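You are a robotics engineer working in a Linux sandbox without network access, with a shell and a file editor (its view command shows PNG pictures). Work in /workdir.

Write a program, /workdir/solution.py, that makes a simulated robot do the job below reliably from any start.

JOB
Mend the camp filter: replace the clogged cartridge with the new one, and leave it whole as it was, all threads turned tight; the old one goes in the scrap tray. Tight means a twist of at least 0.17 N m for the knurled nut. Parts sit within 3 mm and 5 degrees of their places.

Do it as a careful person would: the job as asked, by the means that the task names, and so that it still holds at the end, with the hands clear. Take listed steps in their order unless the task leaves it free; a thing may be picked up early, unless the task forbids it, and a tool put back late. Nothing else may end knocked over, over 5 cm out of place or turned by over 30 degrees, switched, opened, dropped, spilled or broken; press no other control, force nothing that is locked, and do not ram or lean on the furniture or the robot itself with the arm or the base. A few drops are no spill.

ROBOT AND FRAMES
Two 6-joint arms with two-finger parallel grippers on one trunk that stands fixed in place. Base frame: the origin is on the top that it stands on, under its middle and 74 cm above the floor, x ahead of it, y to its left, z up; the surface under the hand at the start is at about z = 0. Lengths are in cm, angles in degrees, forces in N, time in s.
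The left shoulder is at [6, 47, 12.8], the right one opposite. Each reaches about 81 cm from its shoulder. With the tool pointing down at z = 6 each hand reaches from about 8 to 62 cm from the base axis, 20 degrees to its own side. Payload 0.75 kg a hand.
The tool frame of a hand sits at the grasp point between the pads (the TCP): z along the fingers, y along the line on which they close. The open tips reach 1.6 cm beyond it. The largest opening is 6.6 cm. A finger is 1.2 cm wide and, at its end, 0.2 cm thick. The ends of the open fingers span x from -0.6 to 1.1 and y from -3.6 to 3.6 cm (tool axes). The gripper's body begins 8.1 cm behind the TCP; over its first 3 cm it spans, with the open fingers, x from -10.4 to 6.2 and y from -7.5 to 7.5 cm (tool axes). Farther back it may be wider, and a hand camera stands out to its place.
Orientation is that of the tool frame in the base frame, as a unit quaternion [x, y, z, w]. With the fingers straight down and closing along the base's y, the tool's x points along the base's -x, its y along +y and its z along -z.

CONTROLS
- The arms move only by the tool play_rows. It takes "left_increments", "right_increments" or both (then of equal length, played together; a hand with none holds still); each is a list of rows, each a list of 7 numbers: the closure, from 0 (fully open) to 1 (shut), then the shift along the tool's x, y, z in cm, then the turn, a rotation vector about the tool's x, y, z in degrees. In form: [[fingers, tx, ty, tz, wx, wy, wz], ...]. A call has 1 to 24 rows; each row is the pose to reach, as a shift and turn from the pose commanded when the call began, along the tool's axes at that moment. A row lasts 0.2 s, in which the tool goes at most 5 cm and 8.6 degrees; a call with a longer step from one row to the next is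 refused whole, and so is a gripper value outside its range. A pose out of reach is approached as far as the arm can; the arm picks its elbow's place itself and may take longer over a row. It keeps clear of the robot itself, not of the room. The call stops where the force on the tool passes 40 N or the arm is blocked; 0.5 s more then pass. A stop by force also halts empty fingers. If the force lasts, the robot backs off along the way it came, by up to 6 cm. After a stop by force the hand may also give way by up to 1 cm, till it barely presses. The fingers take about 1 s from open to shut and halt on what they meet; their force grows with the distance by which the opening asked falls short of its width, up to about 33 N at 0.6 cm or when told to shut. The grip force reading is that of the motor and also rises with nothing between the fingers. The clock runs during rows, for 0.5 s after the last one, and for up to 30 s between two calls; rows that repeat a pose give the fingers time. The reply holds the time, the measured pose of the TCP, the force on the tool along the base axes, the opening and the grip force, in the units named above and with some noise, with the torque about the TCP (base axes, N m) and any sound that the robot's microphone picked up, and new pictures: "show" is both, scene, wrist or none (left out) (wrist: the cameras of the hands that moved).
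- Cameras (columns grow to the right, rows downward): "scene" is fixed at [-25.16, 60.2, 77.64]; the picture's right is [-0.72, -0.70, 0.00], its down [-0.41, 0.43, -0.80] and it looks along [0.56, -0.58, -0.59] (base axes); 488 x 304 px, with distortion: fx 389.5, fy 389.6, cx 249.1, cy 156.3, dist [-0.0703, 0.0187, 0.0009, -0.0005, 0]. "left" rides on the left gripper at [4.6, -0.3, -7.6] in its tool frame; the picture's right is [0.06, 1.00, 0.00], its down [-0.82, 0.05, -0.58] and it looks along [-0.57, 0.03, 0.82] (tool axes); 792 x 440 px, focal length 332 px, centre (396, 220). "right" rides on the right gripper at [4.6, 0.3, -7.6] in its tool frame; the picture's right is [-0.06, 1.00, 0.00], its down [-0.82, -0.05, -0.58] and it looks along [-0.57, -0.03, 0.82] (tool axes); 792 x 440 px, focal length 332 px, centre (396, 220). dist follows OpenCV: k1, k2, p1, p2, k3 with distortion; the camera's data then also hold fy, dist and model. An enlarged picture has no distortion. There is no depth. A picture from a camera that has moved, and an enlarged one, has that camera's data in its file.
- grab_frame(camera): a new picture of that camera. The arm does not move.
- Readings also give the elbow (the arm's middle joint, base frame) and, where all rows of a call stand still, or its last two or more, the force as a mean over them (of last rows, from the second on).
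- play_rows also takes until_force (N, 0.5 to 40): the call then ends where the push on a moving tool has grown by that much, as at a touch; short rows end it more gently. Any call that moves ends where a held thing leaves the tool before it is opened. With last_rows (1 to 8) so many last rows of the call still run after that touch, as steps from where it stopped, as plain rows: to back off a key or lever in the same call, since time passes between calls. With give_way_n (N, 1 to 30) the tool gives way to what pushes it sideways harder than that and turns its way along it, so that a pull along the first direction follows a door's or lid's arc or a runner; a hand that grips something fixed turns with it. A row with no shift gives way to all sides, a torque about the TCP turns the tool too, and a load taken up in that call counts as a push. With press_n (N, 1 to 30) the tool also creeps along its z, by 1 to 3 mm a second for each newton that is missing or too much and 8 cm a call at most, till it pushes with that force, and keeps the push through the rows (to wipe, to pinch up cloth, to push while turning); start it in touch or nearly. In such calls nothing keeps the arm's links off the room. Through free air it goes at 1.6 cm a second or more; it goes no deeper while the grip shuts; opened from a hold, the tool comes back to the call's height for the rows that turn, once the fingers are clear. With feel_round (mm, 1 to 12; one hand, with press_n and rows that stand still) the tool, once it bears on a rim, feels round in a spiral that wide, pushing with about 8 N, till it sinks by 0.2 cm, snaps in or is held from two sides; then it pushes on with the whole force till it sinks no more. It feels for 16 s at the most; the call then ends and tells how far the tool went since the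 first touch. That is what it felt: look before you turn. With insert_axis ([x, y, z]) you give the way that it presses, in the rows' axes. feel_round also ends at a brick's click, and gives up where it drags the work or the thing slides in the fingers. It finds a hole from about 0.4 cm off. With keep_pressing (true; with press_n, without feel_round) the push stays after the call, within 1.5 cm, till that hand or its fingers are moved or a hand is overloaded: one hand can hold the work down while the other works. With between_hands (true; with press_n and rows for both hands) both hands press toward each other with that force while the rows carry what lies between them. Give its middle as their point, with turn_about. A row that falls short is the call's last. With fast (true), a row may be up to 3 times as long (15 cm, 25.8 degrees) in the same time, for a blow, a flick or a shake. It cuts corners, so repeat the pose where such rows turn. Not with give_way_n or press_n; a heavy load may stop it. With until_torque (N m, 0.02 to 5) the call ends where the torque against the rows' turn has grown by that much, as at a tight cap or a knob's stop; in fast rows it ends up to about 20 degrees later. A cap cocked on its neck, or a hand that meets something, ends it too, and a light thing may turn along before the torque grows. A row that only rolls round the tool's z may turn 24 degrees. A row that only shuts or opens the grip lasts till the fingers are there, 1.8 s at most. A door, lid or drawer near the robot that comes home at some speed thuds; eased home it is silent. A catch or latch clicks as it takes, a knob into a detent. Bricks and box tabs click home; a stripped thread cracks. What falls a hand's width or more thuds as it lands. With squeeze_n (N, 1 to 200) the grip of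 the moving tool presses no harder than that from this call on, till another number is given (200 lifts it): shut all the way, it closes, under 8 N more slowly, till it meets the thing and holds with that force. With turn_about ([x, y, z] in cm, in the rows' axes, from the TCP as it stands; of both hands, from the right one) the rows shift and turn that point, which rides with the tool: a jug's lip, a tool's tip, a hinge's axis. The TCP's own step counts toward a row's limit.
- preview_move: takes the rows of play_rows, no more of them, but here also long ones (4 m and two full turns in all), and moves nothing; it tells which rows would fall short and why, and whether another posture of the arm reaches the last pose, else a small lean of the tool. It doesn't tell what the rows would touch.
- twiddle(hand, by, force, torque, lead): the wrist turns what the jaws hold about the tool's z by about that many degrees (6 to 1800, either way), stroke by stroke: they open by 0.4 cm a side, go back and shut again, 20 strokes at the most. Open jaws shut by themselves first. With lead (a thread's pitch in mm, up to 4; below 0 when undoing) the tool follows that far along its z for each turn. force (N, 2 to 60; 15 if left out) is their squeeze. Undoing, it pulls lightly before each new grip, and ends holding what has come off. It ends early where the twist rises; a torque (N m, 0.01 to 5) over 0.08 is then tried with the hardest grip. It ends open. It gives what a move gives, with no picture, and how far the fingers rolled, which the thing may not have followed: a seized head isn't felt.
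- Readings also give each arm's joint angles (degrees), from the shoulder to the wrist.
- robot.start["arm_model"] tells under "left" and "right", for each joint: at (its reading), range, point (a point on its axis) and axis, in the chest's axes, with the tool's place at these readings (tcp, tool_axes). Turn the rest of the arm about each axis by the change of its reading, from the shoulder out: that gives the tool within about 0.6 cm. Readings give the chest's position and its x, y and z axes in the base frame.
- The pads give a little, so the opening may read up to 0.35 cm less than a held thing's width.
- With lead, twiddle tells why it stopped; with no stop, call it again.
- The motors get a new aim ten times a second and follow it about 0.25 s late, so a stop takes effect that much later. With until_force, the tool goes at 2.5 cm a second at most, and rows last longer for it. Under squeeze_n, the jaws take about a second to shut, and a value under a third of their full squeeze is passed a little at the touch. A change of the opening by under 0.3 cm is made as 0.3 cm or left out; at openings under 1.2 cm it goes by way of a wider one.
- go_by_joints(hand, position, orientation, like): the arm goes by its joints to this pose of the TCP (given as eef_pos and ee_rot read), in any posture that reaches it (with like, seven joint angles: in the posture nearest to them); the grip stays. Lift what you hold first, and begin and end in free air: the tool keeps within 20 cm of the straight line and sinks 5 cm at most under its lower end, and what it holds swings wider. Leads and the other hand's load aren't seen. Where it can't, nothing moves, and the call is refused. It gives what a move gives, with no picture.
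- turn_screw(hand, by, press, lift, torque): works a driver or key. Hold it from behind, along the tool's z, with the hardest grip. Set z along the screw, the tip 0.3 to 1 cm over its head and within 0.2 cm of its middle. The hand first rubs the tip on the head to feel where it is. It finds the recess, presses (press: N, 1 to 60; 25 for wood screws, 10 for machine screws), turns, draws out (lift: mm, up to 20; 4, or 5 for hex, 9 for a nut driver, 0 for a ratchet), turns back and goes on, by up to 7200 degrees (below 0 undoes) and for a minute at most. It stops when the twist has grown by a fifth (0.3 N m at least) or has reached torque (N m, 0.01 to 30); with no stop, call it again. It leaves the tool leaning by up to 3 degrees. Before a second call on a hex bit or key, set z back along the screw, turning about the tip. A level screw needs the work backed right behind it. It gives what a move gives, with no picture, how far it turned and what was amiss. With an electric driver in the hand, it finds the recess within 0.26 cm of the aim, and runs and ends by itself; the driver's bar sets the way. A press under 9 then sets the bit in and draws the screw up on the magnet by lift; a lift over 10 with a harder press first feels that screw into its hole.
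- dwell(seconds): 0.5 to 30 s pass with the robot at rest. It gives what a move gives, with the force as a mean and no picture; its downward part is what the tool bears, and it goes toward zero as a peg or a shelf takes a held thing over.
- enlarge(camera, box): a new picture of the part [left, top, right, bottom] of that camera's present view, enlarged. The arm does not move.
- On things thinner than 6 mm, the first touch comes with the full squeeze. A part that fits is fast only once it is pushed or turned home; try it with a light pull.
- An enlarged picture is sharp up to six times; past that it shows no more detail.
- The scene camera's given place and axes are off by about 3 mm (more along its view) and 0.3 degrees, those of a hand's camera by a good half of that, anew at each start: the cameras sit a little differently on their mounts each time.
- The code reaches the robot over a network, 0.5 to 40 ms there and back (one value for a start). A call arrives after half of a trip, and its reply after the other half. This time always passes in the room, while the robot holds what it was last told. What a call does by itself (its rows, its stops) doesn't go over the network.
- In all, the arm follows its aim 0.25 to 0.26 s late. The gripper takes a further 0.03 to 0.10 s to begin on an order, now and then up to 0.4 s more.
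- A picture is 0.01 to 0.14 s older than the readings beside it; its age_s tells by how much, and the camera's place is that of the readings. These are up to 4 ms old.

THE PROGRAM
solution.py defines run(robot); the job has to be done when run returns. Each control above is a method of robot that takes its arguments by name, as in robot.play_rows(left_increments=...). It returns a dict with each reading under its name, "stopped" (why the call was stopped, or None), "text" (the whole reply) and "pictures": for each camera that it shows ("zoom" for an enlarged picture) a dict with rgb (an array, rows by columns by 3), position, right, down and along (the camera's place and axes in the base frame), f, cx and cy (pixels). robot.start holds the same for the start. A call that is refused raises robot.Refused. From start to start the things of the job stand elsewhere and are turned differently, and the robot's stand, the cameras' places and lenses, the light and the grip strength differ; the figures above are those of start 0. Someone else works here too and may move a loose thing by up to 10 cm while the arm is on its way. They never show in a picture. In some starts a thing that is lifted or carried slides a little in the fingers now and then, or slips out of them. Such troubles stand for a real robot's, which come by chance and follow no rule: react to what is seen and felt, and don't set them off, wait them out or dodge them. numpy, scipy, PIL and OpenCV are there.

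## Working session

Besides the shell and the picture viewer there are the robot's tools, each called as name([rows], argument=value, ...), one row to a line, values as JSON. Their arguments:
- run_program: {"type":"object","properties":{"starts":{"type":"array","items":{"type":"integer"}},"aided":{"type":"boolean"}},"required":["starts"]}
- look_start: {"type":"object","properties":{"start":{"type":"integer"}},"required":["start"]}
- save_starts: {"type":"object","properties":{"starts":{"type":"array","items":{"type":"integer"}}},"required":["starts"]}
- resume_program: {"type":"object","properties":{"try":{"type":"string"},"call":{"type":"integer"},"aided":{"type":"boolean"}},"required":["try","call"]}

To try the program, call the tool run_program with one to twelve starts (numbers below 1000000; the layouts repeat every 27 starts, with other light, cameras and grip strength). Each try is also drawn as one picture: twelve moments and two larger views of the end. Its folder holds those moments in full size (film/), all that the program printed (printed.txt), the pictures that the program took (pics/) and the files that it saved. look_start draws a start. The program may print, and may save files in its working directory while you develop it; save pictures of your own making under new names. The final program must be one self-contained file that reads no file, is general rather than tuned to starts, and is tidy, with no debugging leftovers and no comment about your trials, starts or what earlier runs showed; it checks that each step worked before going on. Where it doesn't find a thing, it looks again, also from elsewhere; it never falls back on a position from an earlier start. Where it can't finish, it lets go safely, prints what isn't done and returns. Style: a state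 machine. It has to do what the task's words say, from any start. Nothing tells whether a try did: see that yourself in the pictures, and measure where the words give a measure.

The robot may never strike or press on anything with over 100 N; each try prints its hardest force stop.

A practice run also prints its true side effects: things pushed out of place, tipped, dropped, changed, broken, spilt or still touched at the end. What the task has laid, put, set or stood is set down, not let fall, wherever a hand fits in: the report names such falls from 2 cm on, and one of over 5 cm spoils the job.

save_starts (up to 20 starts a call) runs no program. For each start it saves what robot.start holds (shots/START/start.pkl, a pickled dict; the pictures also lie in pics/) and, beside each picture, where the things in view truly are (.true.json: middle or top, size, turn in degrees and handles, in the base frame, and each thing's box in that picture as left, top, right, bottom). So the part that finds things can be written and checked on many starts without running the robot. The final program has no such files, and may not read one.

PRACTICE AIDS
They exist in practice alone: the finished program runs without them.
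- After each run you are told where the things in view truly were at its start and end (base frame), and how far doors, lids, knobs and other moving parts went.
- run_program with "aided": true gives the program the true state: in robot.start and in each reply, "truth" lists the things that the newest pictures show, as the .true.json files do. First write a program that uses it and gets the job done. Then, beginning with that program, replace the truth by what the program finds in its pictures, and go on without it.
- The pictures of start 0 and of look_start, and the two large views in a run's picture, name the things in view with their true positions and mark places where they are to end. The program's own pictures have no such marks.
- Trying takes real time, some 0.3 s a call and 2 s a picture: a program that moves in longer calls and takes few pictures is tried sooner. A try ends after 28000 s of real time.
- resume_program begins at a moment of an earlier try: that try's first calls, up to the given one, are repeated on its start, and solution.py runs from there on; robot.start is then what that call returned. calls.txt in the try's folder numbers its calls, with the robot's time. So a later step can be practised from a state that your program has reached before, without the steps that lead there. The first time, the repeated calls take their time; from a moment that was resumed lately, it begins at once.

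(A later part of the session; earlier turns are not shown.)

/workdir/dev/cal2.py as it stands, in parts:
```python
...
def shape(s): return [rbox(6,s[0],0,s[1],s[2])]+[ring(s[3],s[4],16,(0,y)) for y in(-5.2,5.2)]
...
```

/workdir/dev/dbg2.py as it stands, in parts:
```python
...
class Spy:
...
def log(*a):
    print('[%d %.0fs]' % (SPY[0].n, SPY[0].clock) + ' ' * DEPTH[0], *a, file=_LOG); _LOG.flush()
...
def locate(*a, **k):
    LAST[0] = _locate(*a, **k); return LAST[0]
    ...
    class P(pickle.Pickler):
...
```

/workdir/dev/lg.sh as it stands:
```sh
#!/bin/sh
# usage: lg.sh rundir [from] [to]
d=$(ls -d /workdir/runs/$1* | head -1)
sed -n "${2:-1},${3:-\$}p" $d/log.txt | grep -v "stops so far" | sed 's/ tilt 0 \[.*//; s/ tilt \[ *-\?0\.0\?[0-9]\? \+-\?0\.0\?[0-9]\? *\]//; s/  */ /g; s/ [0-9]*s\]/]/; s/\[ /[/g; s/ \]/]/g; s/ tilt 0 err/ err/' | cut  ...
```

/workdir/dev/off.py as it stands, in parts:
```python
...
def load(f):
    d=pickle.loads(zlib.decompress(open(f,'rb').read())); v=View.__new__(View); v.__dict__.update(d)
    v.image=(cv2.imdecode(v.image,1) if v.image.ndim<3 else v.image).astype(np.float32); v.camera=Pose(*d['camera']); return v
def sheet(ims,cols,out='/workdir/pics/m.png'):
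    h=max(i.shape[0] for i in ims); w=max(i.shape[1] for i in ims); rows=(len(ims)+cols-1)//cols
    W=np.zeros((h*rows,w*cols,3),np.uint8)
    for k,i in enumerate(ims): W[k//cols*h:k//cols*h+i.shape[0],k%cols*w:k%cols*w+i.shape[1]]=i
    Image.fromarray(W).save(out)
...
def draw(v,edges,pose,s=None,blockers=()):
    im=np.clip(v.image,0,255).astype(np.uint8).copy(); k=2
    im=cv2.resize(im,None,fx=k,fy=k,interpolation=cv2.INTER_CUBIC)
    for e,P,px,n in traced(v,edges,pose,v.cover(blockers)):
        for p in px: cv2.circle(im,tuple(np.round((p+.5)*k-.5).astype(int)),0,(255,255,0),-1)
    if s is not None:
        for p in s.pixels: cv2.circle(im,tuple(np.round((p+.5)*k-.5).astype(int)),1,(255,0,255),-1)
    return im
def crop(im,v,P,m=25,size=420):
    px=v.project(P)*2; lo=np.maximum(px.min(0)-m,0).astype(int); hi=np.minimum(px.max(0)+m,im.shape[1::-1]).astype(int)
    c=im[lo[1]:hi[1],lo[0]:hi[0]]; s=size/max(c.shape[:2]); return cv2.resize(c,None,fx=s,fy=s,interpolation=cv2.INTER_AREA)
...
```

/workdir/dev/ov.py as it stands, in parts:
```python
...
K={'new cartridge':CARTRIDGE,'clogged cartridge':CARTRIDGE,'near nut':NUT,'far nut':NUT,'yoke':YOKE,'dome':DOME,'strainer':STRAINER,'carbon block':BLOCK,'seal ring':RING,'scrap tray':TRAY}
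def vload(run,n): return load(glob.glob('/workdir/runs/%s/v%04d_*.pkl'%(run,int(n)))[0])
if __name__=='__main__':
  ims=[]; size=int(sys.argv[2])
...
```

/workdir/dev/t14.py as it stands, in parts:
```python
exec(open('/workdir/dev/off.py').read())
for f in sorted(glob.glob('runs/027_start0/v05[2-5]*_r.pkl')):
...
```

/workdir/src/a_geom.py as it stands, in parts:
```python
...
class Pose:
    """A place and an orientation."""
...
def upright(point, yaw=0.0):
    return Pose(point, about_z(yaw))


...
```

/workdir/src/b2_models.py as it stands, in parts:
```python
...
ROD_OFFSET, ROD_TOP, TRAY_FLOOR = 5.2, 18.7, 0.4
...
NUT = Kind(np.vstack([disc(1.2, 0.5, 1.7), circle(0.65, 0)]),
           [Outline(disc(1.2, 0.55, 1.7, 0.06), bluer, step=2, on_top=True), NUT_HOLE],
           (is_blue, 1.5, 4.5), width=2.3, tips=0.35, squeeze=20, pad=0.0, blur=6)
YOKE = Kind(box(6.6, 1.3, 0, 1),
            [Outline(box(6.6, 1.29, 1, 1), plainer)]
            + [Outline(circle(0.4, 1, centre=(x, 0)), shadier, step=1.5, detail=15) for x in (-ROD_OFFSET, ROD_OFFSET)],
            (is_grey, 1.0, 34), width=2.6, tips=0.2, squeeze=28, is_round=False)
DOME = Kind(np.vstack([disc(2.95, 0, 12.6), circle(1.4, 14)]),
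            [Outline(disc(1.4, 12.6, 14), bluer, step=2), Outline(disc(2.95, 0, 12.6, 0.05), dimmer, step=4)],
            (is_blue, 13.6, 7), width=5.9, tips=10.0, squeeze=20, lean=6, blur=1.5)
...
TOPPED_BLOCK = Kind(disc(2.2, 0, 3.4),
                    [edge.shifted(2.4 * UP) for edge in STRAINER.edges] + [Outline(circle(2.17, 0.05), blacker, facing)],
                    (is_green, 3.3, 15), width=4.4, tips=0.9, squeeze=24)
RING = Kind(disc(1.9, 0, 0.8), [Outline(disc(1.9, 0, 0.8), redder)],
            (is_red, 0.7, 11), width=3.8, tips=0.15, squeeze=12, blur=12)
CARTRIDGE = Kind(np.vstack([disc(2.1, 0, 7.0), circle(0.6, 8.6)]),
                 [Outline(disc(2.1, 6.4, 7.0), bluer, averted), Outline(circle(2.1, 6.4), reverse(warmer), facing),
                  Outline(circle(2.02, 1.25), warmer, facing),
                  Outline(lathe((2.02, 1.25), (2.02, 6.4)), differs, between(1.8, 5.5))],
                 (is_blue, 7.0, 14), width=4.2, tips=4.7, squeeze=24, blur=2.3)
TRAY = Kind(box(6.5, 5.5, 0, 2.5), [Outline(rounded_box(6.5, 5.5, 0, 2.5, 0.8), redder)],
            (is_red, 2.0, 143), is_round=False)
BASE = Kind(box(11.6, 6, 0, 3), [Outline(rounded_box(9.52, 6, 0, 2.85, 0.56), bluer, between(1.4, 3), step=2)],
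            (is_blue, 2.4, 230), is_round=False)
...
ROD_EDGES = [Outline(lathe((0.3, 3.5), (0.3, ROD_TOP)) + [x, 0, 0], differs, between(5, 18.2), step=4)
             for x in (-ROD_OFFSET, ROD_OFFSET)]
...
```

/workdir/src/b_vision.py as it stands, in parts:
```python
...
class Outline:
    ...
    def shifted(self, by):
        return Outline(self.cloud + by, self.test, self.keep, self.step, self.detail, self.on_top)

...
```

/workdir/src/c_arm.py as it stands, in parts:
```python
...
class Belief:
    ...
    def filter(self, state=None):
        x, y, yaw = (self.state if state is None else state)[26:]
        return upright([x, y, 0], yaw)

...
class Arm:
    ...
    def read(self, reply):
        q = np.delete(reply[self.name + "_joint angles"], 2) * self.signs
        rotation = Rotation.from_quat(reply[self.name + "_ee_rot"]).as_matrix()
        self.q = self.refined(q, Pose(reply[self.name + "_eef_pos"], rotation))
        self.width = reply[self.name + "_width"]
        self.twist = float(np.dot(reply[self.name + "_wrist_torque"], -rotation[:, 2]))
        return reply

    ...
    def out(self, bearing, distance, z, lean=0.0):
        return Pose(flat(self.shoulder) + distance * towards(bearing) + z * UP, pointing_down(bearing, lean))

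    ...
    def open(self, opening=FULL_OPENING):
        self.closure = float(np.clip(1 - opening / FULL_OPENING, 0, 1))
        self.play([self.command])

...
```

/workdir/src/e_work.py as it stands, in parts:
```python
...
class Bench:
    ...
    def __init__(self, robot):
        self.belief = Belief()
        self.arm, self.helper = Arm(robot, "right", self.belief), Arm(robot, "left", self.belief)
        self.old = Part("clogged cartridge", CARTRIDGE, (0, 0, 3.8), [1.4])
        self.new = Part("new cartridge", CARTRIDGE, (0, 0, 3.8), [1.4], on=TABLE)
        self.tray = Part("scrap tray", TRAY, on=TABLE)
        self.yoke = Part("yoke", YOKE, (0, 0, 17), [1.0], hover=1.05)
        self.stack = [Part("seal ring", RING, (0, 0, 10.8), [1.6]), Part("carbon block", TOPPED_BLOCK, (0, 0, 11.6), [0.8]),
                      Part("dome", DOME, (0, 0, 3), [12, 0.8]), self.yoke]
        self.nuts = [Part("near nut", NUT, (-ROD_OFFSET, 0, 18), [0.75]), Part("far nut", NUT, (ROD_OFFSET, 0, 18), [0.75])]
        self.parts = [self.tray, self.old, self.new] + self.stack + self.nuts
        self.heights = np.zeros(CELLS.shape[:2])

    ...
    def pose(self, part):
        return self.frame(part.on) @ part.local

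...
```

```bash
cd /workdir; n=$(grep -n "fit yoke" runs/030_start3/log.txt | head -1 | cut -d: -f1); dev/lg.sh 030_start3 $n $((n+62)) | sed 's/ tilt \[[^]]*\]//' | cut -c1-125
```

```text
[573] fit yoke
[574] sees yoke True 231/1.00 [0.54 0.07 1.69] true [28.6, -30.9, 21.6] err [-0.23 0.31 -0.] yaw err 0.7
[577] filter r True 115/1.00 F [26.59 -5.89] 88.3 err [-0.31 0.31] 0.3
[577] sees yoke True 225/0.97 [0.48 0.07 1.73] true [27.1, -6.2, 21.0] err [-0.32 0.42 -0.24] yaw err 0.4
[577] line_up yoke 88.35 1.00 [0. 0. 0.]
[579] filter r True 109/1.00 F [26.59 -5.89] 88.3 err [-0.31 0.31] 0.3
[579] sees yoke True 230/0.99 [0.49 0.07 1.72] true [27.0, -6.3, 20.1] err [-0.32 0.44 -0.2] yaw err 0.5
[580] settled [-0. -0. 0.03] [0.01 0.04 0.27]
[581] filter r True 103/1.00 F [26.59 -5.89] 88.3 err [-0.31 0.31] 0.3
[581] sees yoke True 229/0.99 [0.48 0.07 1.73] true [26.9, -6.4, 19.7] tilt 1 err [-0.31 0.44 -0.16] yaw err 0.5
[583] nod 0.45 -> 0.50 z 20.28 F [-2.9, -7.2, -2.1]
[584] nod 0.45 -> 0.55 z 19.73 F [-5.8, -10.3, -3.3]
[585] nod 0.45 -> 0.17 z 19.57 F [-7.7, -13.6, -1.3]
[586] nod 0.45 -> 0.04 z 19.53 F [1.6, 4.1, 14.1]
[588] nod -1.35 -> -1.20 z 20.73 F [1.5, 2.6, -6.6]
[588] line_up yoke 88.35 1.00 [-0. -0.19 0.]
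[590] filter r True 101/1.00 F [26.6 -5.89] 88.3 err [-0.3 0.31] 0.3
[590] sees yoke True 226/0.97 [0.49 0.07 1.71] true [27.1, -6.5, 19.8] err [-0.32 0.43 -0.16] yaw err 0.3
[593] settled [0.01 -0.04 -0.] [-0.3 -0.11 -0.05]
[594] filter r True 106/1.00 F [26.6 -5.89] 88.3 err [-0.3 0.31] 0.3
[594] sees yoke True 225/0.97 [0.49 0.06 1.71] true [26.9, -6.6, 19.7] tilt 1 err [-0.26 0.41 -0.15] yaw err 0.4
[597] nod 0.45 -> 0.49 z 20.31 F [-1.3, -2.6, 1.4]
[598] nod 0.45 -> 0.07 z 20.24 F [-8.6, -15.1, -0.9]
[600] nod -1.35 -> -1.29 z 21.53 F [1.8, 1.8, -7.1]
[600] line_up yoke 88.35 1.00 [0. 0.19 0.]
[602] filter r True 100/1.00 F [26.59 -5.89] 88.4 err [-0.31 0.31] 0.4
[602] sees yoke True 227/0.98 [0.53 0.07 1.72] true [27.1, -6.1, 19.9] tilt 1 err [-0.3 0.32 -0.18] yaw err 0.3
[604] settled [-0.01 -0.01 -0.03] [0.27 0.05 0.06]
[605] filter r True 99/1.00 F [26.6 -5.89] 88.3 err [-0.3 0.31] 0.3
[605] sees yoke True 224/0.97 [0.52 0.07 1.72] true [26.9, -6.1, 19.7] tilt 1 err [-0.31 0.35 -0.2] yaw err 0.4
[607] nod 0.45 -> 0.49 z 20.26 F [-3.3, -4.8, -0.1]
[608] nod 0.45 -> 0.45 z 19.81 F [-2.2, -3.6, 1.9]
[609] nod 0.45 -> 0.30 z 19.51 F [-1.7, -2.8, 6.5]
[610] nod 0.45 -> 0.01 z 19.51 F [-7.0, -13.4, 1.3]
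[612] nod -1.35 -> -1.28 z 20.79 F [0.6, 2.0, -7.6]
[612] line_up yoke 88.35 1.00 [0.19 0. 0.]
[614] filter r True 96/1.00 F [26.6 -5.89] 88.4 err [-0.3 0.31] 0.4
[614] sees yoke True 230/0.99 [0.5 0.07 1.7] true [27.2, -6.3, 19.9] err [-0.26 0.42 -0.16] yaw err 0.3
[617] settled [-0.03 -0.02 0.1] [-0.05 0.25 0.19]
[618] filter r True 102/1.00 F [26.6 -5.89] 88.4 err [-0.3 0.31] 0.4
[618] sees yoke True 226/0.97 [0.48 0.07 1.72] true [27.1, -6.4, 19.8] tilt 1 err [-0.32 0.45 -0.17] yaw err 0.6
[622] nod 0.45 -> 0.71 z 20.25 F [-5.0, -9.0, -4.0]
[623] nod 0.45 -> 0.05 z 20.20 F [-8.2, -16.7, -1.5]
[625] nod -1.35 -> -1.15 z 21.37 F [1.8, 1.6, -7.1]
[625] line_up yoke 88.35 1.00 [-0.19 0. 0.]
[627] filter r True 106/1.00 F [26.59 -5.89] 88.4 err [-0.31 0.31] 0.4
[627] sees yoke True 225/0.97 [0.53 0.06 1.69] true [26.8, -6.3, 19.9] tilt 1 err [-0.26 0.4 -0.16] yaw err 0.6
[630] settled [0.03 -0.04 0.01] [-0.11 -0.17 -0.]
[631] filter r True 99/1.00 F [26.59 -5.89] 88.4 err [-0.31 0.31] 0.4
[631] sees yoke True 229/0.99 [0.5 0.07 1.72] true [26.7, -6.4, 19.7] tilt 1 err [-0.26 0.4 -0.16] yaw err 0.3
[633] nod 0.45 -> 0.51 z 20.26 F [-3.5, -5.9, -1.1]
[634] nod 0.45 -> 0.09 z 20.17 F [-5.2, -11.4, 0.9]
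[636] nod -1.35 -> -1.34 z 21.51 F [4.7, 9.5, -0.3]
[636] line_up yoke 88.35 1.00 [0.23 0.23 0.]
[638] filter r True 94/1.00 F [26.6 -5.89] 88.4 err [-0.3 0.31] 0.4
[638] sees yoke True 230/0.99 [0.53 0.07 1.71] true [27.2, -6.0, 19.9] tilt 1 err [-0.34 0.39 -0.2] yaw err 0.3
[641] settled [0.03 -0.03 -0.] [0.09 0.4 0.12]
[642] filter r True 91/1.00 F [26.59 -5.89] 88.4 err [-0.31 0.31] 0.4
[642] sees yoke True 219/0.94 [0.53 0.07 1.71] true [27.2, -6.2, 19.7] tilt 1 err [-0.34 0.42 -0.18] yaw err 0.5
[646] nod 0.45 -> 0.46 z 20.27 F [-7.9, -15.8, -4.5]
[647] nod 0.45 -> 0.04 z 20.23 F [-7.5, -14.7, -0.5]
[649] nod -1.35 -> -1.21 z 21.45 F [-0.1, 1.3, -7.2]
[649] line_up yoke 88.35 1.00 [-0.23 0.23 0.]
```

```bash
cd /workdir; for s in 0 2 22; do n=$(grep -n "take r seal ring" runs/030_start$s/log.txt | sed -n 2p | cut -d: -f1); echo == $s; dev/lg.sh 030_start$s $n $((n+62)) | grep -v "settled\|nod -" | awk '/filter r/{c++; if(c>2) next} {print}' | sed 's/ F \[[^]]*\]$//' | cut -c1-125 | head -36; done
```

```text
== 0
[404] take r seal ring
[404] find r seal ring
[407] sees seal ring True 45/1.00 [10.67 -21.52 -0.06] true [9.6, -21.8, 0.4] err [1.07 0.28 -0.06]
[407] close_on r seal ring 169.64 0.00
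[411] sees seal ring True 116/0.98 [10.58 -21.53 -0.04] true [9.6, -21.8, 0.4] err [0.98 0.27 -0.04]
[413] sees seal ring True 137/1.00 [10.55 -21.55 -0.03] true [9.6, -21.8, 0.4] err [0.95 0.25 -0.03]
[416] shut 3.57 10.0
[418] sees seal ring True 74/0.75 [0.08 -0.09 1.88] tilt [-0.19 0.06] true [9.4, -22.0, 1.5] err [0.96 0.33 -0.17]
[419] fit seal ring
[420] sees seal ring True 80/0.82 [0.06 -0.09 1.91] tilt [-0.29 0.28] true [9.5, -22.1, 21.5] err [0.98 0.26 -0.13]
[423] filter r True 247/0.89 F [22.77 -10.55] 92.7 err [1.27 0.05] -0.3
[423] sees seal ring True 74/0.75 [0.09 -0.09 1.87] tilt [0.28 0.07] true [21.2, -10.9, 15.0] err [1.35 0.12 -0.11]
[423] line_up seal ring 57.73 1.60 [0. 0. 0.]
[425] filter r True 306/0.90 F [22.77 -10.54] 92.7 err [1.27 0.06] -0.3
[425] sees seal ring True 76/0.77 [0.09 -0.09 1.87] true [21.3, -10.9, 13.6] err [1.31 0.12 -0.18]
[428] nod 0.45 -> 0.28 z 14.35
[429] nod 0.45 -> 0.47 z 13.89
[430] nod 0.45 -> 0.03 z 13.85
[432] line_up seal ring 57.73 1.60 [-0. -0.19 0.]
[434] sees seal ring True 78/0.79 [0.09 -0.09 1.86] tilt [0.03 0.17] true [21.3, -11.1, 13.6] err [1.29 0.11 -0.2]
[436] nod 0.13 -> 0.13 z 14.62
[439] nod 0.45 -> 0.43 z 14.23
[440] nod 0.45 -> 0.12 z 14.11
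[442] line_up seal ring 57.73 1.60 [0. 0.19 0.]
[444] sees seal ring True 75/0.76 [0.1 -0.09 1.85] true [21.4, -10.8, 13.6] tilt 1 err [1.37 0.11 -0.2]
[447] nod 0.45 -> 0.41 z 14.24
[448] nod 0.45 -> 0.33 z 13.91
[449] nod 0.45 -> 0.04 z 13.86
[451] line_up seal ring 57.73 1.60 [0.19 0. 0.]
[453] sees seal ring True 77/0.78 [0.1 -0.09 1.85] tilt [0.19 0.37] true [21.5, -10.7, 13.6] err [1.32 0. -0.17]
[455] nod 0.16 -> 0.25 z 14.51
[457] nod 0.45 -> 0.40 z 14.09
[458] nod 0.45 -> 0.00 z 14.08
[460] line_up seal ring 57.73 1.60 [-0.19 0. 0.]
[462] sees seal ring True 77/0.78 [0.1 -0.09 1.85] true [21.1, -10.9, 13.7] tilt 1 err [1.34 0. -0.19]
[464] nod 0.45 -> 0.48 z 14.17
== 2
[433] take r seal ring
[433] find r seal ring
[436] sees seal ring True 45/1.00 [19.09 -24.5 -0.08] true [17.6, -24.5, 0.4] err [1.49 0. -0.08]
[436] close_on r seal ring 79.82 0.00
[440] sees seal ring True 122/1.00 [19.07 -24.51 -0.04] true [17.6, -24.5, 0.4] err [1.47 -0.01 -0.04]
[442] sees seal ring True 137/0.98 [19.06 -24.5 -0.02] true [17.6, -24.5, 0.4] err [1.46 -0. -0.02]
[444] shut 3.61 9.6
[446] sees seal ring True 89/0.83 [0.33 0.08 1.94] tilt [-0.14 0.13] true [17.6, -24.4, 1.5] err [1.52 -0.01 -0.18]
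[447] fit seal ring
[448] sees seal ring True 92/0.86 [0.32 0.08 1.95] true [17.7, -24.4, 21.6] err [1.53 0.07 -0.2]
[451] filter r True 180/0.97 F [33.53 -9.11] 83.2 err [1.53 -0.01] 0.2
[451] sees seal ring True 90/0.83 [0.34 0.08 1.93] tilt [-0.29 0.03] true [32.1, -9.2, 14.9] err [1.56 0.01 -0.12]
[451] line_up seal ring 48.22 1.60 [0. 0. 0.]
[453] filter r True 218/0.96 F [33.53 -9.12] 83.2 err [1.53 -0.02] 0.2
[453] sees seal ring True 93/0.86 [0.34 0.08 1.92] tilt [-0.04 -0.22] true [32.0, -9.2, 13.6] err [1.52 -0. -0.1]
[455] nod 0.45 -> 0.34 z 14.30
[456] nod 0.45 -> 0.35 z 13.95
[457] nod 0.45 -> 0.02 z 13.93
[459] line_up seal ring 48.22 1.60 [-0. -0.19 0.]
[461] sees seal ring True 89/0.82 [0.34 0.08 1.93] true [32.0, -9.4, 13.6] err [1.49 -0.01 -0.14]
[463] nod 0.45 -> 0.32 z 14.38
[464] nod 0.45 -> 0.32 z 14.07
[465] nod 0.45 -> 0.01 z 14.06
[467] line_up seal ring 48.22 1.60 [0. 0.19 0.]
[469] sees seal ring True 88/0.82 [0.35 0.08 1.91] true [32.1, -9.1, 13.6] err [1.49 0. -0.11]
[474] nod 0.45 -> 0.38 z 14.44
[475] nod 0.45 -> 0.46 z 13.97
[476] nod 0.45 -> 0.02 z 13.95
[478] line_up seal ring 48.22 1.60 [0.19 0. 0.]
[480] sees seal ring True 90/0.84 [0.35 0.08 1.91] true [32.2, -9.3, 13.6] err [1.52 0.03 -0.16]
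[482] nod 0.45 -> 0.27 z 14.37
[483] nod 0.45 -> 0.32 z 14.05
[484] nod 0.45 -> 0.03 z 14.02
[486] line_up seal ring 48.22 1.60 [-0.19 0. 0.]
[488] sees seal ring True 91/0.85 [0.34 0.08 1.91] true [31.8, -9.3, 13.6] err [1.55 0.04 -0.12]
[490] nod 0.45 -> 0.55 z 14.15
== 22
[432] take r seal ring
[432] find r seal ring
[435] sees seal ring True 44/1.00 [27.17 -70.73 -0.24] true [27.0, -70.1, 0.4] err [0.17 -0.63 -0.24]
[435] close_on r seal ring -8.24 0.00
[439] sees seal ring True 119/1.00 [27.19 -70.69 -0.24] true [27.0, -70.1, 0.4] err [0.19 -0.59 -0.24]
[441] sees seal ring True 136/1.00 [27.18 -70.69 -0.21] true [27.0, -70.1, 0.4] err [0.18 -0.59 -0.21]
[443] shut 3.51 9.8
[445] sees seal ring True 86/0.84 [0.25 -0.05 1.96] tilt [-0.11 0.14] true [26.9, -70.3, 1.6] err [0.28 -0.6 -0.35]
[446] fit seal ring
[447] sees seal ring True 94/0.92 [0.25 -0.06 1.97] tilt [-0.34 0.4] true [26.9, -70.2, 21.9] err [0.22 -0.7 -0.26]
[450] filter r True 231/0.92 F [32.43 -8.69] 86.9 err [0.43 -0.19] -0.1
[450] sees seal ring True 85/0.83 [0.27 -0.06 1.95] tilt [0.16 -0.05] true [31.7, -8.6, 14.9] err [0.5 -0.14 -0.11]
[450] line_up seal ring 51.97 1.60 [0. 0. 0.]
[452] filter r True 276/0.93 F [32.43 -8.69] 86.9 err [0.43 -0.19] -0.1
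[452] sees seal ring True 90/0.87 [0.27 -0.06 1.96] tilt [0.15 -0.04] true [31.9, -8.6, 13.7] err [0.46 -0.19 -0.21]
[454] nod 0.18 -> 0.04 z 14.84
[455] nod 0.27 -> 0.35 z 14.49
[459] nod 0.45 -> 0.53 z 14.31
[460] nod 0.45 -> 0.30 z 14.02
[461] nod 0.45 -> 0.02 z 13.99
[463] line_up seal ring 51.97 1.60 [-0. -0.19 0.]
[465] sees seal ring True 87/0.85 [0.27 -0.05 1.95] true [31.7, -8.8, 13.5] err [0.52 -0.17 -0.16]
[467] nod 0.24 -> 0.49 z 14.45
[469] nod 0.53 -> 0.44 z 14.65
[472] nod 0.45 -> 0.41 z 14.37
[473] nod 0.45 -> 0.35 z 14.02
[474] nod 0.45 -> 0.05 z 13.97
[476] line_up seal ring 51.97 1.60 [0. 0.19 0.]
[478] sees seal ring True 89/0.86 [0.26 -0.06 1.96] tilt [0.19 -0.03] true [31.7, -8.3, 13.7] err [0.51 -0.23 -0.16]
[480] nod 0.26 -> 0.33 z 14.64
[481] nod 0.45 -> 0.51 z 14.13
[482] nod 0.45 -> 0.09 z 14.04
[484] line_up seal ring 51.97 1.60 [0.19 0. 0.]
[486] sees seal ring True 89/0.86 [0.27 -0.06 1.95] tilt [0.19 -0.04] true [31.9, -8.6, 13.6] err [0.54 -0.17 -0.15]
[488] nod 0.18 -> 0.07 z 14.81
[490] nod 0.45 -> 0.42 z 14.41
```

```bash
cd /workdir; cat > dev/r1.py <<'EOF'
import re,glob,sys
for f in sorted(glob.glob('runs/%s*/log.txt'%sys.argv[1])):
    L=open(f).read().split('\n'); name=sys.argv[2]; i=0
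    while i<len(L):
        if 'fit '+name in L[i]:
            shut=[l for l in L[max(0,i-6):i] if 'shut' in l]; out=[]; j=i+1; ferr=None
            print(f[5:-8], shut[-1].split('shut')[1][:11] if shut else '', end=' ')
            seen=None; nods=[]
            def flush():
                if nods: print('[%s -> %s]'%(seen,nods[-1]),end=' ')
            while j<len(L) and 'STATE' not in L[j]:
                l=L[j]
                m=re.search(r'filter r True.*err \[([^\]]*)\] (\S+)',l)
                if m: ferr=[float(x) for x in m.group(1).split()]
                m=re.search(r'sees %s True \S+ \[([^\]]*)\].*err \[([^\]]*)\]'%name,l)
                if m and ferr:
                    e=[float(x) for x in m.group(2).split()]; loc=[float(x) for x in m.group(1).split()]
                    cur='%.2f %.2f %.2f lz %.2f'%(e[0]-ferr[0],e[1]-ferr[1],e[2],loc[2])
                    if not nods: seen=cur
                m=re.search(r'nod 0.45 -> (\S+) z (\S+)',l)
                if m: nods.append(m.group(2))
                if 'line_up' in l:
                    if len(out)<4: flush()
                    out.append(1); nods=[]
                j+=1
            flush(); print('n=%d'%len(out)); i=j
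        i+=1
EOF
python3 dev/r1.py 030 "seal ring"; python3 dev/r1.py 030 yoke
```

```text
030_start0  3.57 10.0  [0.04 0.06 -0.18 lz 1.87 -> 13.85] [0.03 0.06 -0.20 lz 1.86 -> 14.11] [0.10 0.05 -0.20 lz 1.85 -> 13.86] [0.07 0.03 -0.14 lz 1.84 -> 14.10] n=9
030_start0  3.57 8.9 F [0.02 -0.01 -0.14 lz 1.91 -> 12.53] n=1
030_start14  3.56 9.3 F [0.00 0.00 -0.23 lz 1.86 -> 12.47] n=1
030_start16  3.56 9.7 F [-0.03 0.02 -0.14 lz 1.85 -> 12.49] n=1
030_start18  3.57 10.4  [0.07 0.00 -0.16 lz 2.04 -> 12.71] n=1
030_start2  3.61 9.6 F [-0.01 0.02 -0.10 lz 1.92 -> 13.93] [-0.02 -0.01 -0.14 lz 1.93 -> 14.06] [-0.02 0.00 -0.11 lz 1.91 -> 13.95] [0.06 0.06 -0.19 lz 1.93 -> 14.16] n=9
030_start2  3.61 9.4 F [-0.01 0.02 -0.13 lz 1.81 -> 12.49] n=1
030_start20  3.56 9.3 F [0.05 0.09 -0.24 lz 1.91 -> 12.52] n=1
030_start22  3.51 9.8 F [0.03 0.00 -0.21 lz 1.96 -> 13.99] [0.08 0.05 -0.16 lz 1.95 -> 13.97] [0.09 -0.02 -0.16 lz 1.96 -> 14.04] [0.11 0.04 -0.15 lz 1.95 -> 12.60] n=4
030_start3  3.6 9.0 F  [0.09 0.01 -0.13 lz 1.84 -> 13.81] [0.06 0.02 -0.18 lz 1.84 -> 13.90] [0.06 -0.04 -0.20 lz 1.82 -> 12.49] n=3
030_start5  3.63 9.7 F [-0.01 0.00 -0.11 lz 1.82 -> 12.45] n=1
030_start6  3.57 10.4  [0.06 0.11 -0.15 lz 1.79 -> 12.41] n=1
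030_start9  3.6 9.3 F  [0.03 -0.01 -0.17 lz 1.91 -> 12.54] n=1
030_start0  2.51 25.8  [0.01 0.07 -0.10 lz 1.70 -> 20.28] [0.07 -0.10 -0.09 lz 1.69 -> 20.30] [0.01 0.01 -0.13 lz 1.69 -> 19.58] [0.03 -0.03 -0.16 lz 1.70 -> 20.29] n=9
030_start0  2.55 25.8  [0.01 -0.11 -0.13 lz 1.68 -> 18.60] n=1
030_start16  2.52 25.6  [-0.02 0.00 -0.13 lz 1.69 -> 18.52] n=1
030_start18  2.53 25.7  [0.01 0.01 -0.07 lz 1.71 -> 19.62] [0.04 0.08 -0.14 lz 1.70 -> 20.33] [0.05 -0.17 -0.10 lz 1.69 -> 20.32] [0.07 -0.09 -0.12 lz 1.69 -> 18.64] n=8
030_start2  2.52 25.7  [-0.03 0.07 -0.16 lz 1.70 -> 19.57] [0.02 0.07 -0.11 lz 1.70 -> 20.25] [-0.03 0.04 -0.16 lz 1.69 -> 20.27] [0.04 0.04 -0.23 lz 1.68 -> 20.26] n=9
030_start2  2.52 25.8  [0.00 -0.09 -0.14 lz 1.72 -> 19.63] [-0.02 -0.06 -0.14 lz 1.72 -> 19.44] [-0.01 0.14 -0.17 lz 1.72 -> 19.56] [-0.02 -0.10 -0.21 lz 1.70 -> 20.27] n=9
030_start2  2.52 26.0  [-0.02 -0.10 -0.10 lz 1.70 -> 19.60] [-0.01 -0.06 -0.21 lz 1.70 -> 18.66] n=2
030_start2  2.52 25.2  [-0.07 -0.11 -0.18 lz 1.69 -> 19.59] [0.00 -0.09 -0.17 lz 1.69 -> 19.55] [-0.03 -0.03 -0.18 lz 1.69 -> 20.28] [-0.06 -0.10 -0.21 lz 1.68 -> 20.25] n=9
030_start20  2.52 25.0  [0.06 0.09 -0.18 lz 1.70 -> 18.58] n=1
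030_start22  2.53 25.9  [0.04 0.17 -0.24 lz 1.83 -> 20.26] [0.07 0.15 -0.27 lz 1.83 -> 20.28] [0.07 0.23 -0.23 lz 1.84 -> 20.28] [0.04 0.12 -0.19 lz 1.81 -> 18.60] n=4
030_start3  2.52 25.8  [0.00 0.13 -0.16 lz 1.73 -> 19.53] [0.04 0.10 -0.15 lz 1.71 -> 20.24] [-0.01 0.04 -0.20 lz 1.72 -> 19.51] [0.03 0.10 -0.24 lz 1.71 -> 20.23] n=9
030_start3  2.52 25.3  [0.03 -0.04 -0.18 lz 1.72 -> 19.56] [-0.02 -0.01 -0.12 lz 1.69 -> 20.24] [-0.01 -0.12 -0.24 lz 1.73 -> 20.23] [-0.03 -0.14 -0.18 lz 1.72 -> 18.54] n=5
030_start5  2.52 25.4  [0.00 0.02 -0.07 lz 1.66 -> 19.63] [0.04 0.05 -0.08 lz 1.66 -> 18.56] n=2
030_start6  2.53 25.9  [-0.04 0.09 -0.14 lz 1.71 -> 19.62] [0.00 0.07 -0.15 lz 1.70 -> 18.59] n=2
030_start9  2.54 24.9  [-0.03 0.08 -0.14 lz 1.72 -> 18.55] n=1
```

```bash
cd /workdir; cat > dev/t15.py <<'EOF'
exec(open('/workdir/dev/off.py').read())
ims=[]
for a in sys.argv[1:]:
    run,n,name=a.split(':'); v=load(glob.glob('runs/%s/v%04d_*.pkl'%(run,int(n)))[0]); on,p,R=v.parts[name]; P=Pose(p,R)
    kind={'seal ring':RING,'new cartridge':CARTRIDGE,'clogged cartridge':CARTRIDGE,'dome':DOME,'yoke':YOKE,'carbon block':TOPPED_BLOCK}.get(name,NUT)
    im=cv2.resize(np.clip(v.image,0,255).astype(np.uint8),None,fx=2,fy=2,interpolation=cv2.INTER_CUBIC)
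    c=crop(im,v,P(kind.body),m=70,size=400); cv2.putText(c,a[4:],(4,14),0,.45,(255,0,255),1); ims.append(c)
sheet(ims,3)
EOF
python3 dev/t15.py "030_start0:413:seal ring" "030_start0:418:seal ring" "030_start0:425:seal ring" "030_start0:423:new cartridge" "030_start2:453:seal ring" "030_start2:442:seal ring"
```

```text
(no output)
```

View /workdir/pics/m.png

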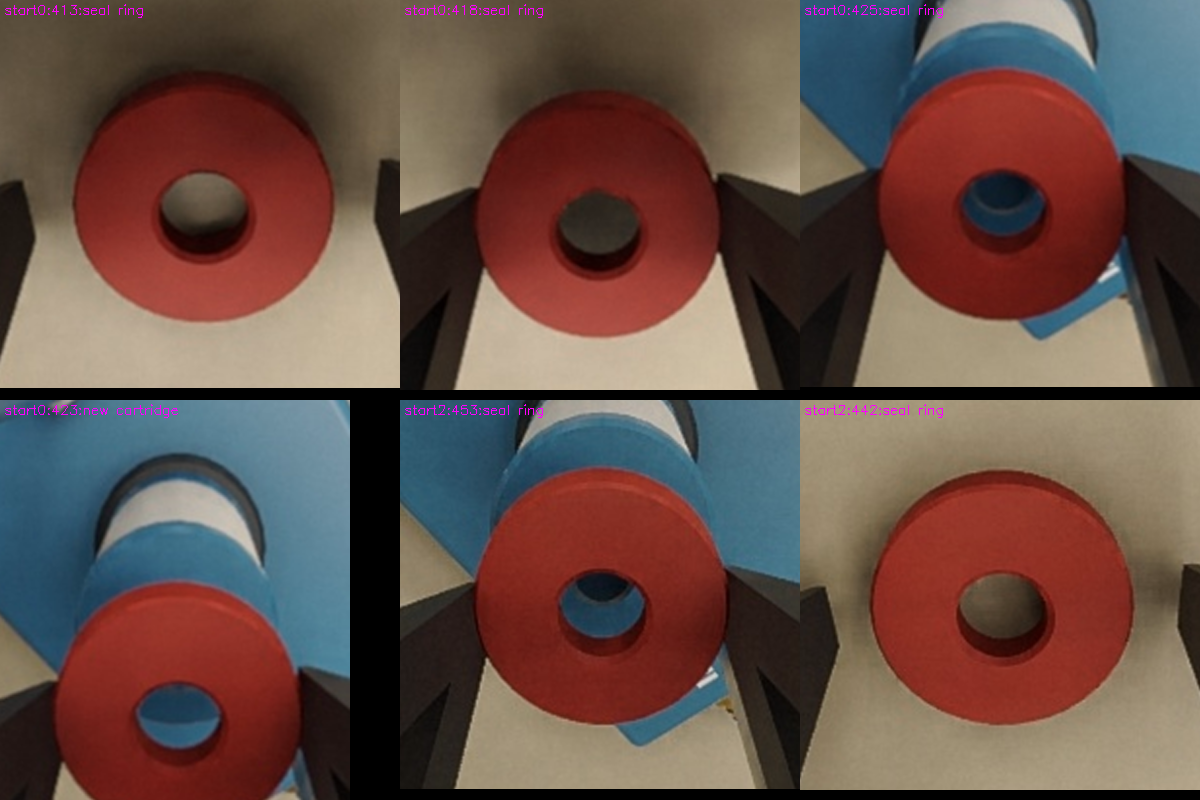

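```bash
cd /workdir; c() { echo "== $1"; dev/lg.sh 030_start$1 $2 $3 | sed 's/ F \[[^]]*\]$//; s/\(filter r .*err \[[^]]*\] [-0-9.]*\).*/\1/' | cut -c1-130; }; c 0 19 28; c 1 234 242;  grep -n "sees seal ring" runs/030_start1/log.txt | sed -n '7,9p' | cut -c1-150; c 2 168 175; c 14 132 140; c 14 288 296; c 3 480 494;  c 5 553 563
```

```text
== 0
[54] filter r True 346/0.82 F [23.26 -10.14] 89.1 err [1.26 -0.14] -0.9
[56] filter r True 213/0.74 F [23.27 -10.11] 89.1 err [1.27 -0.11] -0.9
[58] filter r True 336/0.80 F [23.27 -10.11] 89.1 err [1.27 -0.11] -0.9
[60] filter r False 199/0.60 F [23.27 -10.11] 89.1 err [0.97 -0.11] -0.9
[60] filter r True 223/0.69 F [24.05 -10.11] 89.0 err [1.75 -0.11] -1.0
[60] unscrew near nut
[62] filter r False 81/0.36 F [24.05 -10.11] 89.0 err [0.85 0.29] -1.0
[62] filter r False 93/0.39 F [24.05 -10.11] 89.0 err [0.85 0.29] -1.0
[62] !! TROUBLE the filter is not where it was look_at_filter < grip_nut < unscrew < take_apart
[62] == STATE recover 16:43:25
== 1
[384] == STATE put_together 16:56:43
[384] take r seal ring
[384] find r seal ring
[387] sees seal ring True 44/1.00 [49.38 -53.29 -0.26] true [49.4, -53.2, 0.4] err [-0.02 -0.09 -0.26]
[387] close_on r seal ring -8.26 0.00
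[391] sees seal ring False 0/0.00 [49.38 -53.29 -0.26] true [43.7, -59.9, 0.4] err [5.68 6.61 -0.26]
[391] !! TROUBLE the seal ring is not under the hand close_on < take < put_together
[391] == STATE recover 16:56:57
[391] free_hand l
239:[391 535s]   sees seal ring False 0/0.00 [ 49.38 -53.29  -0.26] tilt [-0.  0.] true [43.7, -59.9, 0.4] tilt 0 err [ 5.68  6.61 -0.26]
249:[405 554s]   sees seal ring False 0/0.00 [ 49.38 -53.29  -0.26] tilt [-0.  0.] true [43.7, -59.9, 0.4] tilt 0 err [ 5.68  6.61 -0.26]
260:[418 571s]   sees seal ring False 11/1.00 [ 43.72 -60.13  -0.1 ] tilt [ 0. -0.] true [43.7, -59.9, 0.4] tilt 0 err [ 0.02 -0.23 -0.1 ]
== 2
[304] sees carbon block True 238/0.81 [0.35 0.07 2.6] true [32.0, -9.0, 14.3] err [1.52 -0.1 0.05]
[305] set_down r carbon block [33.4 -41.17 0.] 102.00
[308] sees carbon block True 223/0.76 [0.36 0.07 2.59] tilt [-0.33 -0.2] true [32.3, -41.0, 5.2] err [1.33 -0.08 0.17]
[310] nod 0.45 -> 0.33 z 2.61
[311] nod 0.45 -> -0.01 z 2.62
[315] sees carbon block False 123/0.43 [33.34 -41.2 0.] true [32.8, -40.9, 1.6] err [0.54 -0.3 0.1]
[315] !! TROUBLE the carbon block did not stay where it was put set_down < park < take_apart
[315] == STATE recover 16:54:45
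== 14
[239] shut 5.8 19.5
[241] sees dome True 214/0.62 [1.13 -0.02 11.49] tilt [0.23 0.46] true [37.0, -15.1, 22.4] tilt 1 err [-0.12 -0.23 -0.08]
[242] set_down r dome [37.3 -53.66 0.] -12.00
[245] sees dome True 253/0.71 [1.14 -0.02 11.48] true [37.7, -53.2, 10.6] err [-0.38 -0.47 -0.02]
[247] nod 0.45 -> 0.30 z 11.56
[248] nod 0.45 -> 0.01 z 11.55
[252] sees dome False 122/0.45 [37.18 -53.6 0.] true [37.6, -53.2, 7.0] err [-0.42 -0.4 0.]
[252] !! TROUBLE the dome did not stay where it was put set_down < park < take_apart
[252] == STATE recover 16:51:49
== 14
[457] sees carbon block True 258/0.86 [-0.11 -0.03 11.54] true [37.0, -15.1, 13.2] err [-0.09 -0.15 0.04]
[457] == STATE put_together 16:58:04
[457] take r dome
[457] find r dome
[460] sees dome True 133/0.81 [37.17 -53.59 -0.11] true [37.6, -53.2, 7.0] err [-0.42 -0.39 -0.11]
[460] close_on r dome -11.92 6
[464] sees dome False 119/0.45 [37.17 -53.59 -0.11] true [37.6, -53.2, 7.0] err [-0.42 -0.39 -0.11]
[464] !! TROUBLE the dome is not under the hand close_on < take < put_together
[464] == STATE recover 16:58:14
== 3
[702] close_on r yoke 36.15 0.00
[706] sees yoke True 241/0.99 [28.64 -30.63 -0.21] true [28.6, -31.0, 0.5] err [0.04 0.37 -0.21] yaw err -0.2
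[708] sees yoke True 264/0.95 [28.64 -30.62 -0.2] true [28.6, -31.0, 0.5] err [0.04 0.38 -0.2] yaw err -0.2
[709] settled [-0.03 -0.01 0.06] [0.01 -0.05 -0.52]
[710] shut 2.52 25.9
[711] ROBOT: play_rows stopped in row 4 (right hand): the held thing left the tool; the commanded pose is now the measured one ['s
[711] !! TROUBLE the right arm was stopped: stopped in row 4 (right hand): the held thing left the tool; the commanded pose is now
[711] == STATE recover 17:09:08
[711] free_hand l
[715] free_hand r
[720] view_filter
[722] filter r True 64/0.90 F [26.52 -5.77] 88.3 err [-0.38 0.43] 0.3
[722] fell_back yoke
[722] find r yoke
[724] sees yoke False 10/0.08 [28.7 -30.61 0.] true [28.9, -31.3, 0.5] err [-0.2 0.69 0.] yaw err -35.0
== 5
[827] roll 5 q6 -97.7 lag 1.4 twist 0.38 2.13
[829] == STATE tighten_nuts 17:16:04
[829] == STATE put_back 17:16:04
[829] slide P[36.66 -10.11 0.]
[829] view_filter
[832] filter r True 164/0.91 F [36.62 -11.47] 86.3 err [-0.08 -0.07] -0.7
[836] filter r True 128/0.75 F [36.62 -11.44] 86.6 err [-0.08 -0.04] -0.4
[838] filter r False 39/0.49 F [36.62 -11.44] 86.6 err [-0.08 -0.04] -0.4
[838] filter r False 39/0.49 F [36.62 -11.44] 86.6 err [-0.08 -0.04] -0.4
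[838] !! TROUBLE the filter is not where it was look_at_filter < slide < put_back
[838] == STATE recover 17:16:19
```

```bash
cd /workdir; c() { echo "== $1"; dev/lg.sh 030_start$1 $2 $3 | sed 's/ F \[[^]]*\]$//; s/\(filter r .*err \[[^]]*\] [-0-9.]*\).*/\1/' | cut -c1-130; }; c 16 127 147;  c 18 250 264; grep -h "sees new cartridge" runs/030_start18/log.txt | sed -n '20,24p' | cut -c1-140
```

```text
== 16
[235] filter r True 141/1.00 F [27.11 -14.73] 89.4 err [0.11 0.27] -0.6
[235] sees yoke True 223/0.94 [0.03 -0.03 16.86] true [27.0, -15.0, 17.5] err [0.14 0.3 -0.14] yaw err -0.6
[237] filter r True 100/1.00 F [27.11 -14.73] 89.6 err [0.11 0.27] -0.4
[237] sees yoke True 251/0.91 [0.07 -0.03 16.85] true [27.0, -15.0, 17.5] err [0.14 0.33 -0.15] yaw err -0.3
[238] settled [0.03 -0.12 0.05] [-0.19 -0.04 -0.17]
[239] shut 2.52 25.7
[241] sees yoke True 228/0.98 [0.28 0.03 1.81] true [26.9, -15.0, 19.7] err [0.17 0.26 -0.14] yaw err 0.9
[242] set_down r yoke [32. -47.02 0.] 0.00
[243] ROBOT: play_rows stopped in row 9 (right hand): the held thing left the tool; the commanded pose is now the measured one ['h
[243] !! TROUBLE the right arm was stopped: stopped in row 9 (right hand): the held thing left the tool; the commanded pose is now
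[243] == STATE recover 16:51:01
[243] free_hand l
[247] free_hand r
[252] view_filter
[254] filter r True 75/0.90 F [26.96 -14.6] 90.0 err [-0.04 0.4] -0.0
[254] fell_back yoke
[254] find r yoke
[256] sees yoke False 5/0.05 [34.56 -36.96 0.] true [36.2, -33.6, 0.5] err [-1.64 -3.36 0.] yaw err -45.0
[256] spot yoke True [36.23 -33.47 -0.04] true [36.2, -33.6, 0.5] err [0.03 0.13 -0.04] yaw err -0.3
[256] == STATE take_apart 16:51:12
[256] take r dome
== 18
[429] filter r True 257/0.96 F [27.93 -6.42] 86.1 err [0.83 -0.02] 0.1
[429] sees new cartridge True 112/0.66 [0.28 0.06 6.45] true [27.1, -6.4, 11.5] err [0.93 -0.02 -0.12]
[429] line_up new cartridge 51.08 1.40 [0. 0. 0.]
[431] filter r True 238/0.94 F [27.93 -6.42] 86.1 err [0.83 -0.02] 0.1
[431] sees new cartridge True 95/0.63 [0.31 0.11 6.38] true [27.1, -6.4, 10.2] err [0.87 -0.02 -0.09]
[432] settled [-0. -0.03 -0.03] [-0.16 0.13 0.01]
[433] nod 0.45 -> 0.59 z 11.31
[434] nod 0.45 -> 0.45 z 10.86
[436] nod 0.45 -> 0.12 z 10.15
[438] filter r True 222/0.96 F [27.93 -6.42] 86.1 err [0.83 -0.02] 0.1
[438] sees new cartridge True 93/0.63 [0.32 0.11 6.37] tilt [0.27 0.85] true [27.1, -6.4, 8.1] tilt 1 err [0.88 -0.01 -0.04]
[441] filter r True 410/0.95 F [27.93 -6.43] 86.1 err [0.83 -0.03] 0.1
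[441] sees new cartridge True 74/0.76 [-0.13 0.01 4.33] true [27.1, -6.4, 8.1] err [0.82 -0.15 0.53]
[441] !! TROUBLE the new cartridge does not sit right fit < put_together
[441] == STATE recover 16:57:47
[468 619s]  sees new cartridge True 85/0.56 [0.22 0.08 6.7 ] tilt [0.08 0.24] true [27.2, -6.3, 11.5] tilt 0 err [ 0.86 -0.05 -0.18]
[470 620s]   sees new cartridge True 98/0.65 [0.25 0.12 6.64] tilt [-0.18 -0.11] true [27.1, -6.3, 10.3] tilt 0 err [ 0.88 -0.07 -0.11]
[479 630s]  sees new cartridge True 82/0.57 [0.22 0.07 6.7 ] tilt [0.61 1.1 ] true [27.1, -6.4, 8.2] tilt 1 err [ 0.89 -0.04 -0.2 ]
[482 634s]  sees new cartridge True 72/0.75 [-0.11  0.05  4.31] tilt [0.06 0.06] true [27.1, -6.4, 8.1] tilt 0 err [ 0.78 -0.13  0.51]
[498 651s]   sees new cartridge True 80/0.79 [-0.12  0.07  4.42] tilt [0.09 0.08] true [27.1, -6.4, 8.1] tilt 0 err [ 0.76 -0.14  0.62]
```

```bash
cd /workdir; cat > dev/t16.py <<'EOF'
exec(open('/workdir/dev/off.py').read())
KN={'seal ring':RING,'new cartridge':CARTRIDGE,'clogged cartridge':CARTRIDGE,'dome':DOME,'yoke':YOKE,'carbon block':TOPPED_BLOCK,'near nut':NUT,'far nut':NUT,'scrap tray':TRAY}
def vl(run,n): return load(glob.glob('runs/%s/v%04d_*.pkl'%(run,int(n)))[0])
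def show(a,size=600):
    run,n,name=a.split(':'); v=vl(run,n)
    if name=='F':
        P=upright([*v.filter[:2],0],v.filter[2]); e=BASE.edges+ROD_EDGES+[x.shifted([s*ROD_OFFSET,0,18]) for s in (-1,1) for x in NUT.edges]; im=draw(v,e,P)
    else:
        on,p,R=v.parts[name]; P=Pose(p,R); s=locate(v,KN[name].edges,P,[.8,.8,.15,.05,.05,.05],search=16); print(a,s.matched,s.share,s.pose.p-P.p); im=draw(v,KN[name].edges,s.pose,s)
    im=cv2.resize(im,None,fx=size/im.shape[1],fy=size/im.shape[1],interpolation=cv2.INTER_AREA); cv2.putText(im,a[4:],(4,14),0,.45,(255,0,255),1); return im
if __name__=='__main__' and len(sys.argv)>1: sheet([show(a,760) for a in sys.argv[1:]],2)
EOF
dev/lg.sh 030_start0 2 20 | cut -c1-170; python3 dev/t16.py 030_start0:54:F 030_start0:58:F "030_start14:464:dome" "030_start18:441:new cartridge"
```

```text
[17] calibrate l 
[19] filter l True 149/0.92 F [23.02 -9.86] 89.0 err [1.02 0.14] -1.0
[21] filter l True 122/0.98 F [22.18 -10.29] 87.6 err [0.18 -0.29] -2.4
[23] filter l True 234/0.97 F [22.39 -10.48] 87.4 err [0.39 -0.48] -2.6
[25] filter l True 139/0.95 F [22.78 -10.41] 88.6 err [0.78 -0.41] -1.4
[38] calibrate r 
[40] filter r True 184/0.91 F [22.86 -10.37] 88.6 err [0.86 -0.37] -1.4
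[42] filter r True 287/0.95 F [23.15 -10.27] 89.0 err [1.15 -0.27] -1.0
[44] filter r True 178/0.93 F [23.14 -10.32] 89.0 err [1.14 -0.32] -1.0
[46] filter r True 166/0.97 F [23.23 -10.21] 89.1 err [1.23 -0.21] -0.9
[47] spot scrap tray True [24.45 16.8 0.29] true [23.0, 17.0, 1.3] err [1.45 -0.2 0.24] yaw err -0.7
[47] spot new cartridge True [28.03 -34.9 0.04] true [27.3, -34.5, 4.3] err [0.73 -0.4 0.04]
[47] == STATE make_room 16:42:57
[47] == STATE draw_near 16:42:57
[47] slide P[23.23 -10.21 0.]
[47] == STATE take_apart 16:42:57
[51] filter r True 313/0.86 F [23.26 -10.14] 89.1 err [1.26 -0.14] -0.9
[54] filter r True 346/0.82 F [23.26 -10.14] 89.1 err [1.26 -0.14] -0.9
[56] filter r True 213/0.74 F [23.27 -10.11] 89.1 err [1.27 -0.11] -0.9
030_start14:464:dome 116 0.4377358490566038 [ 0.03 -0.02 -0.06]
030_start18:441:new cartridge 85 0.7203389830508474 [-0.06 -0.08  0.62]
```

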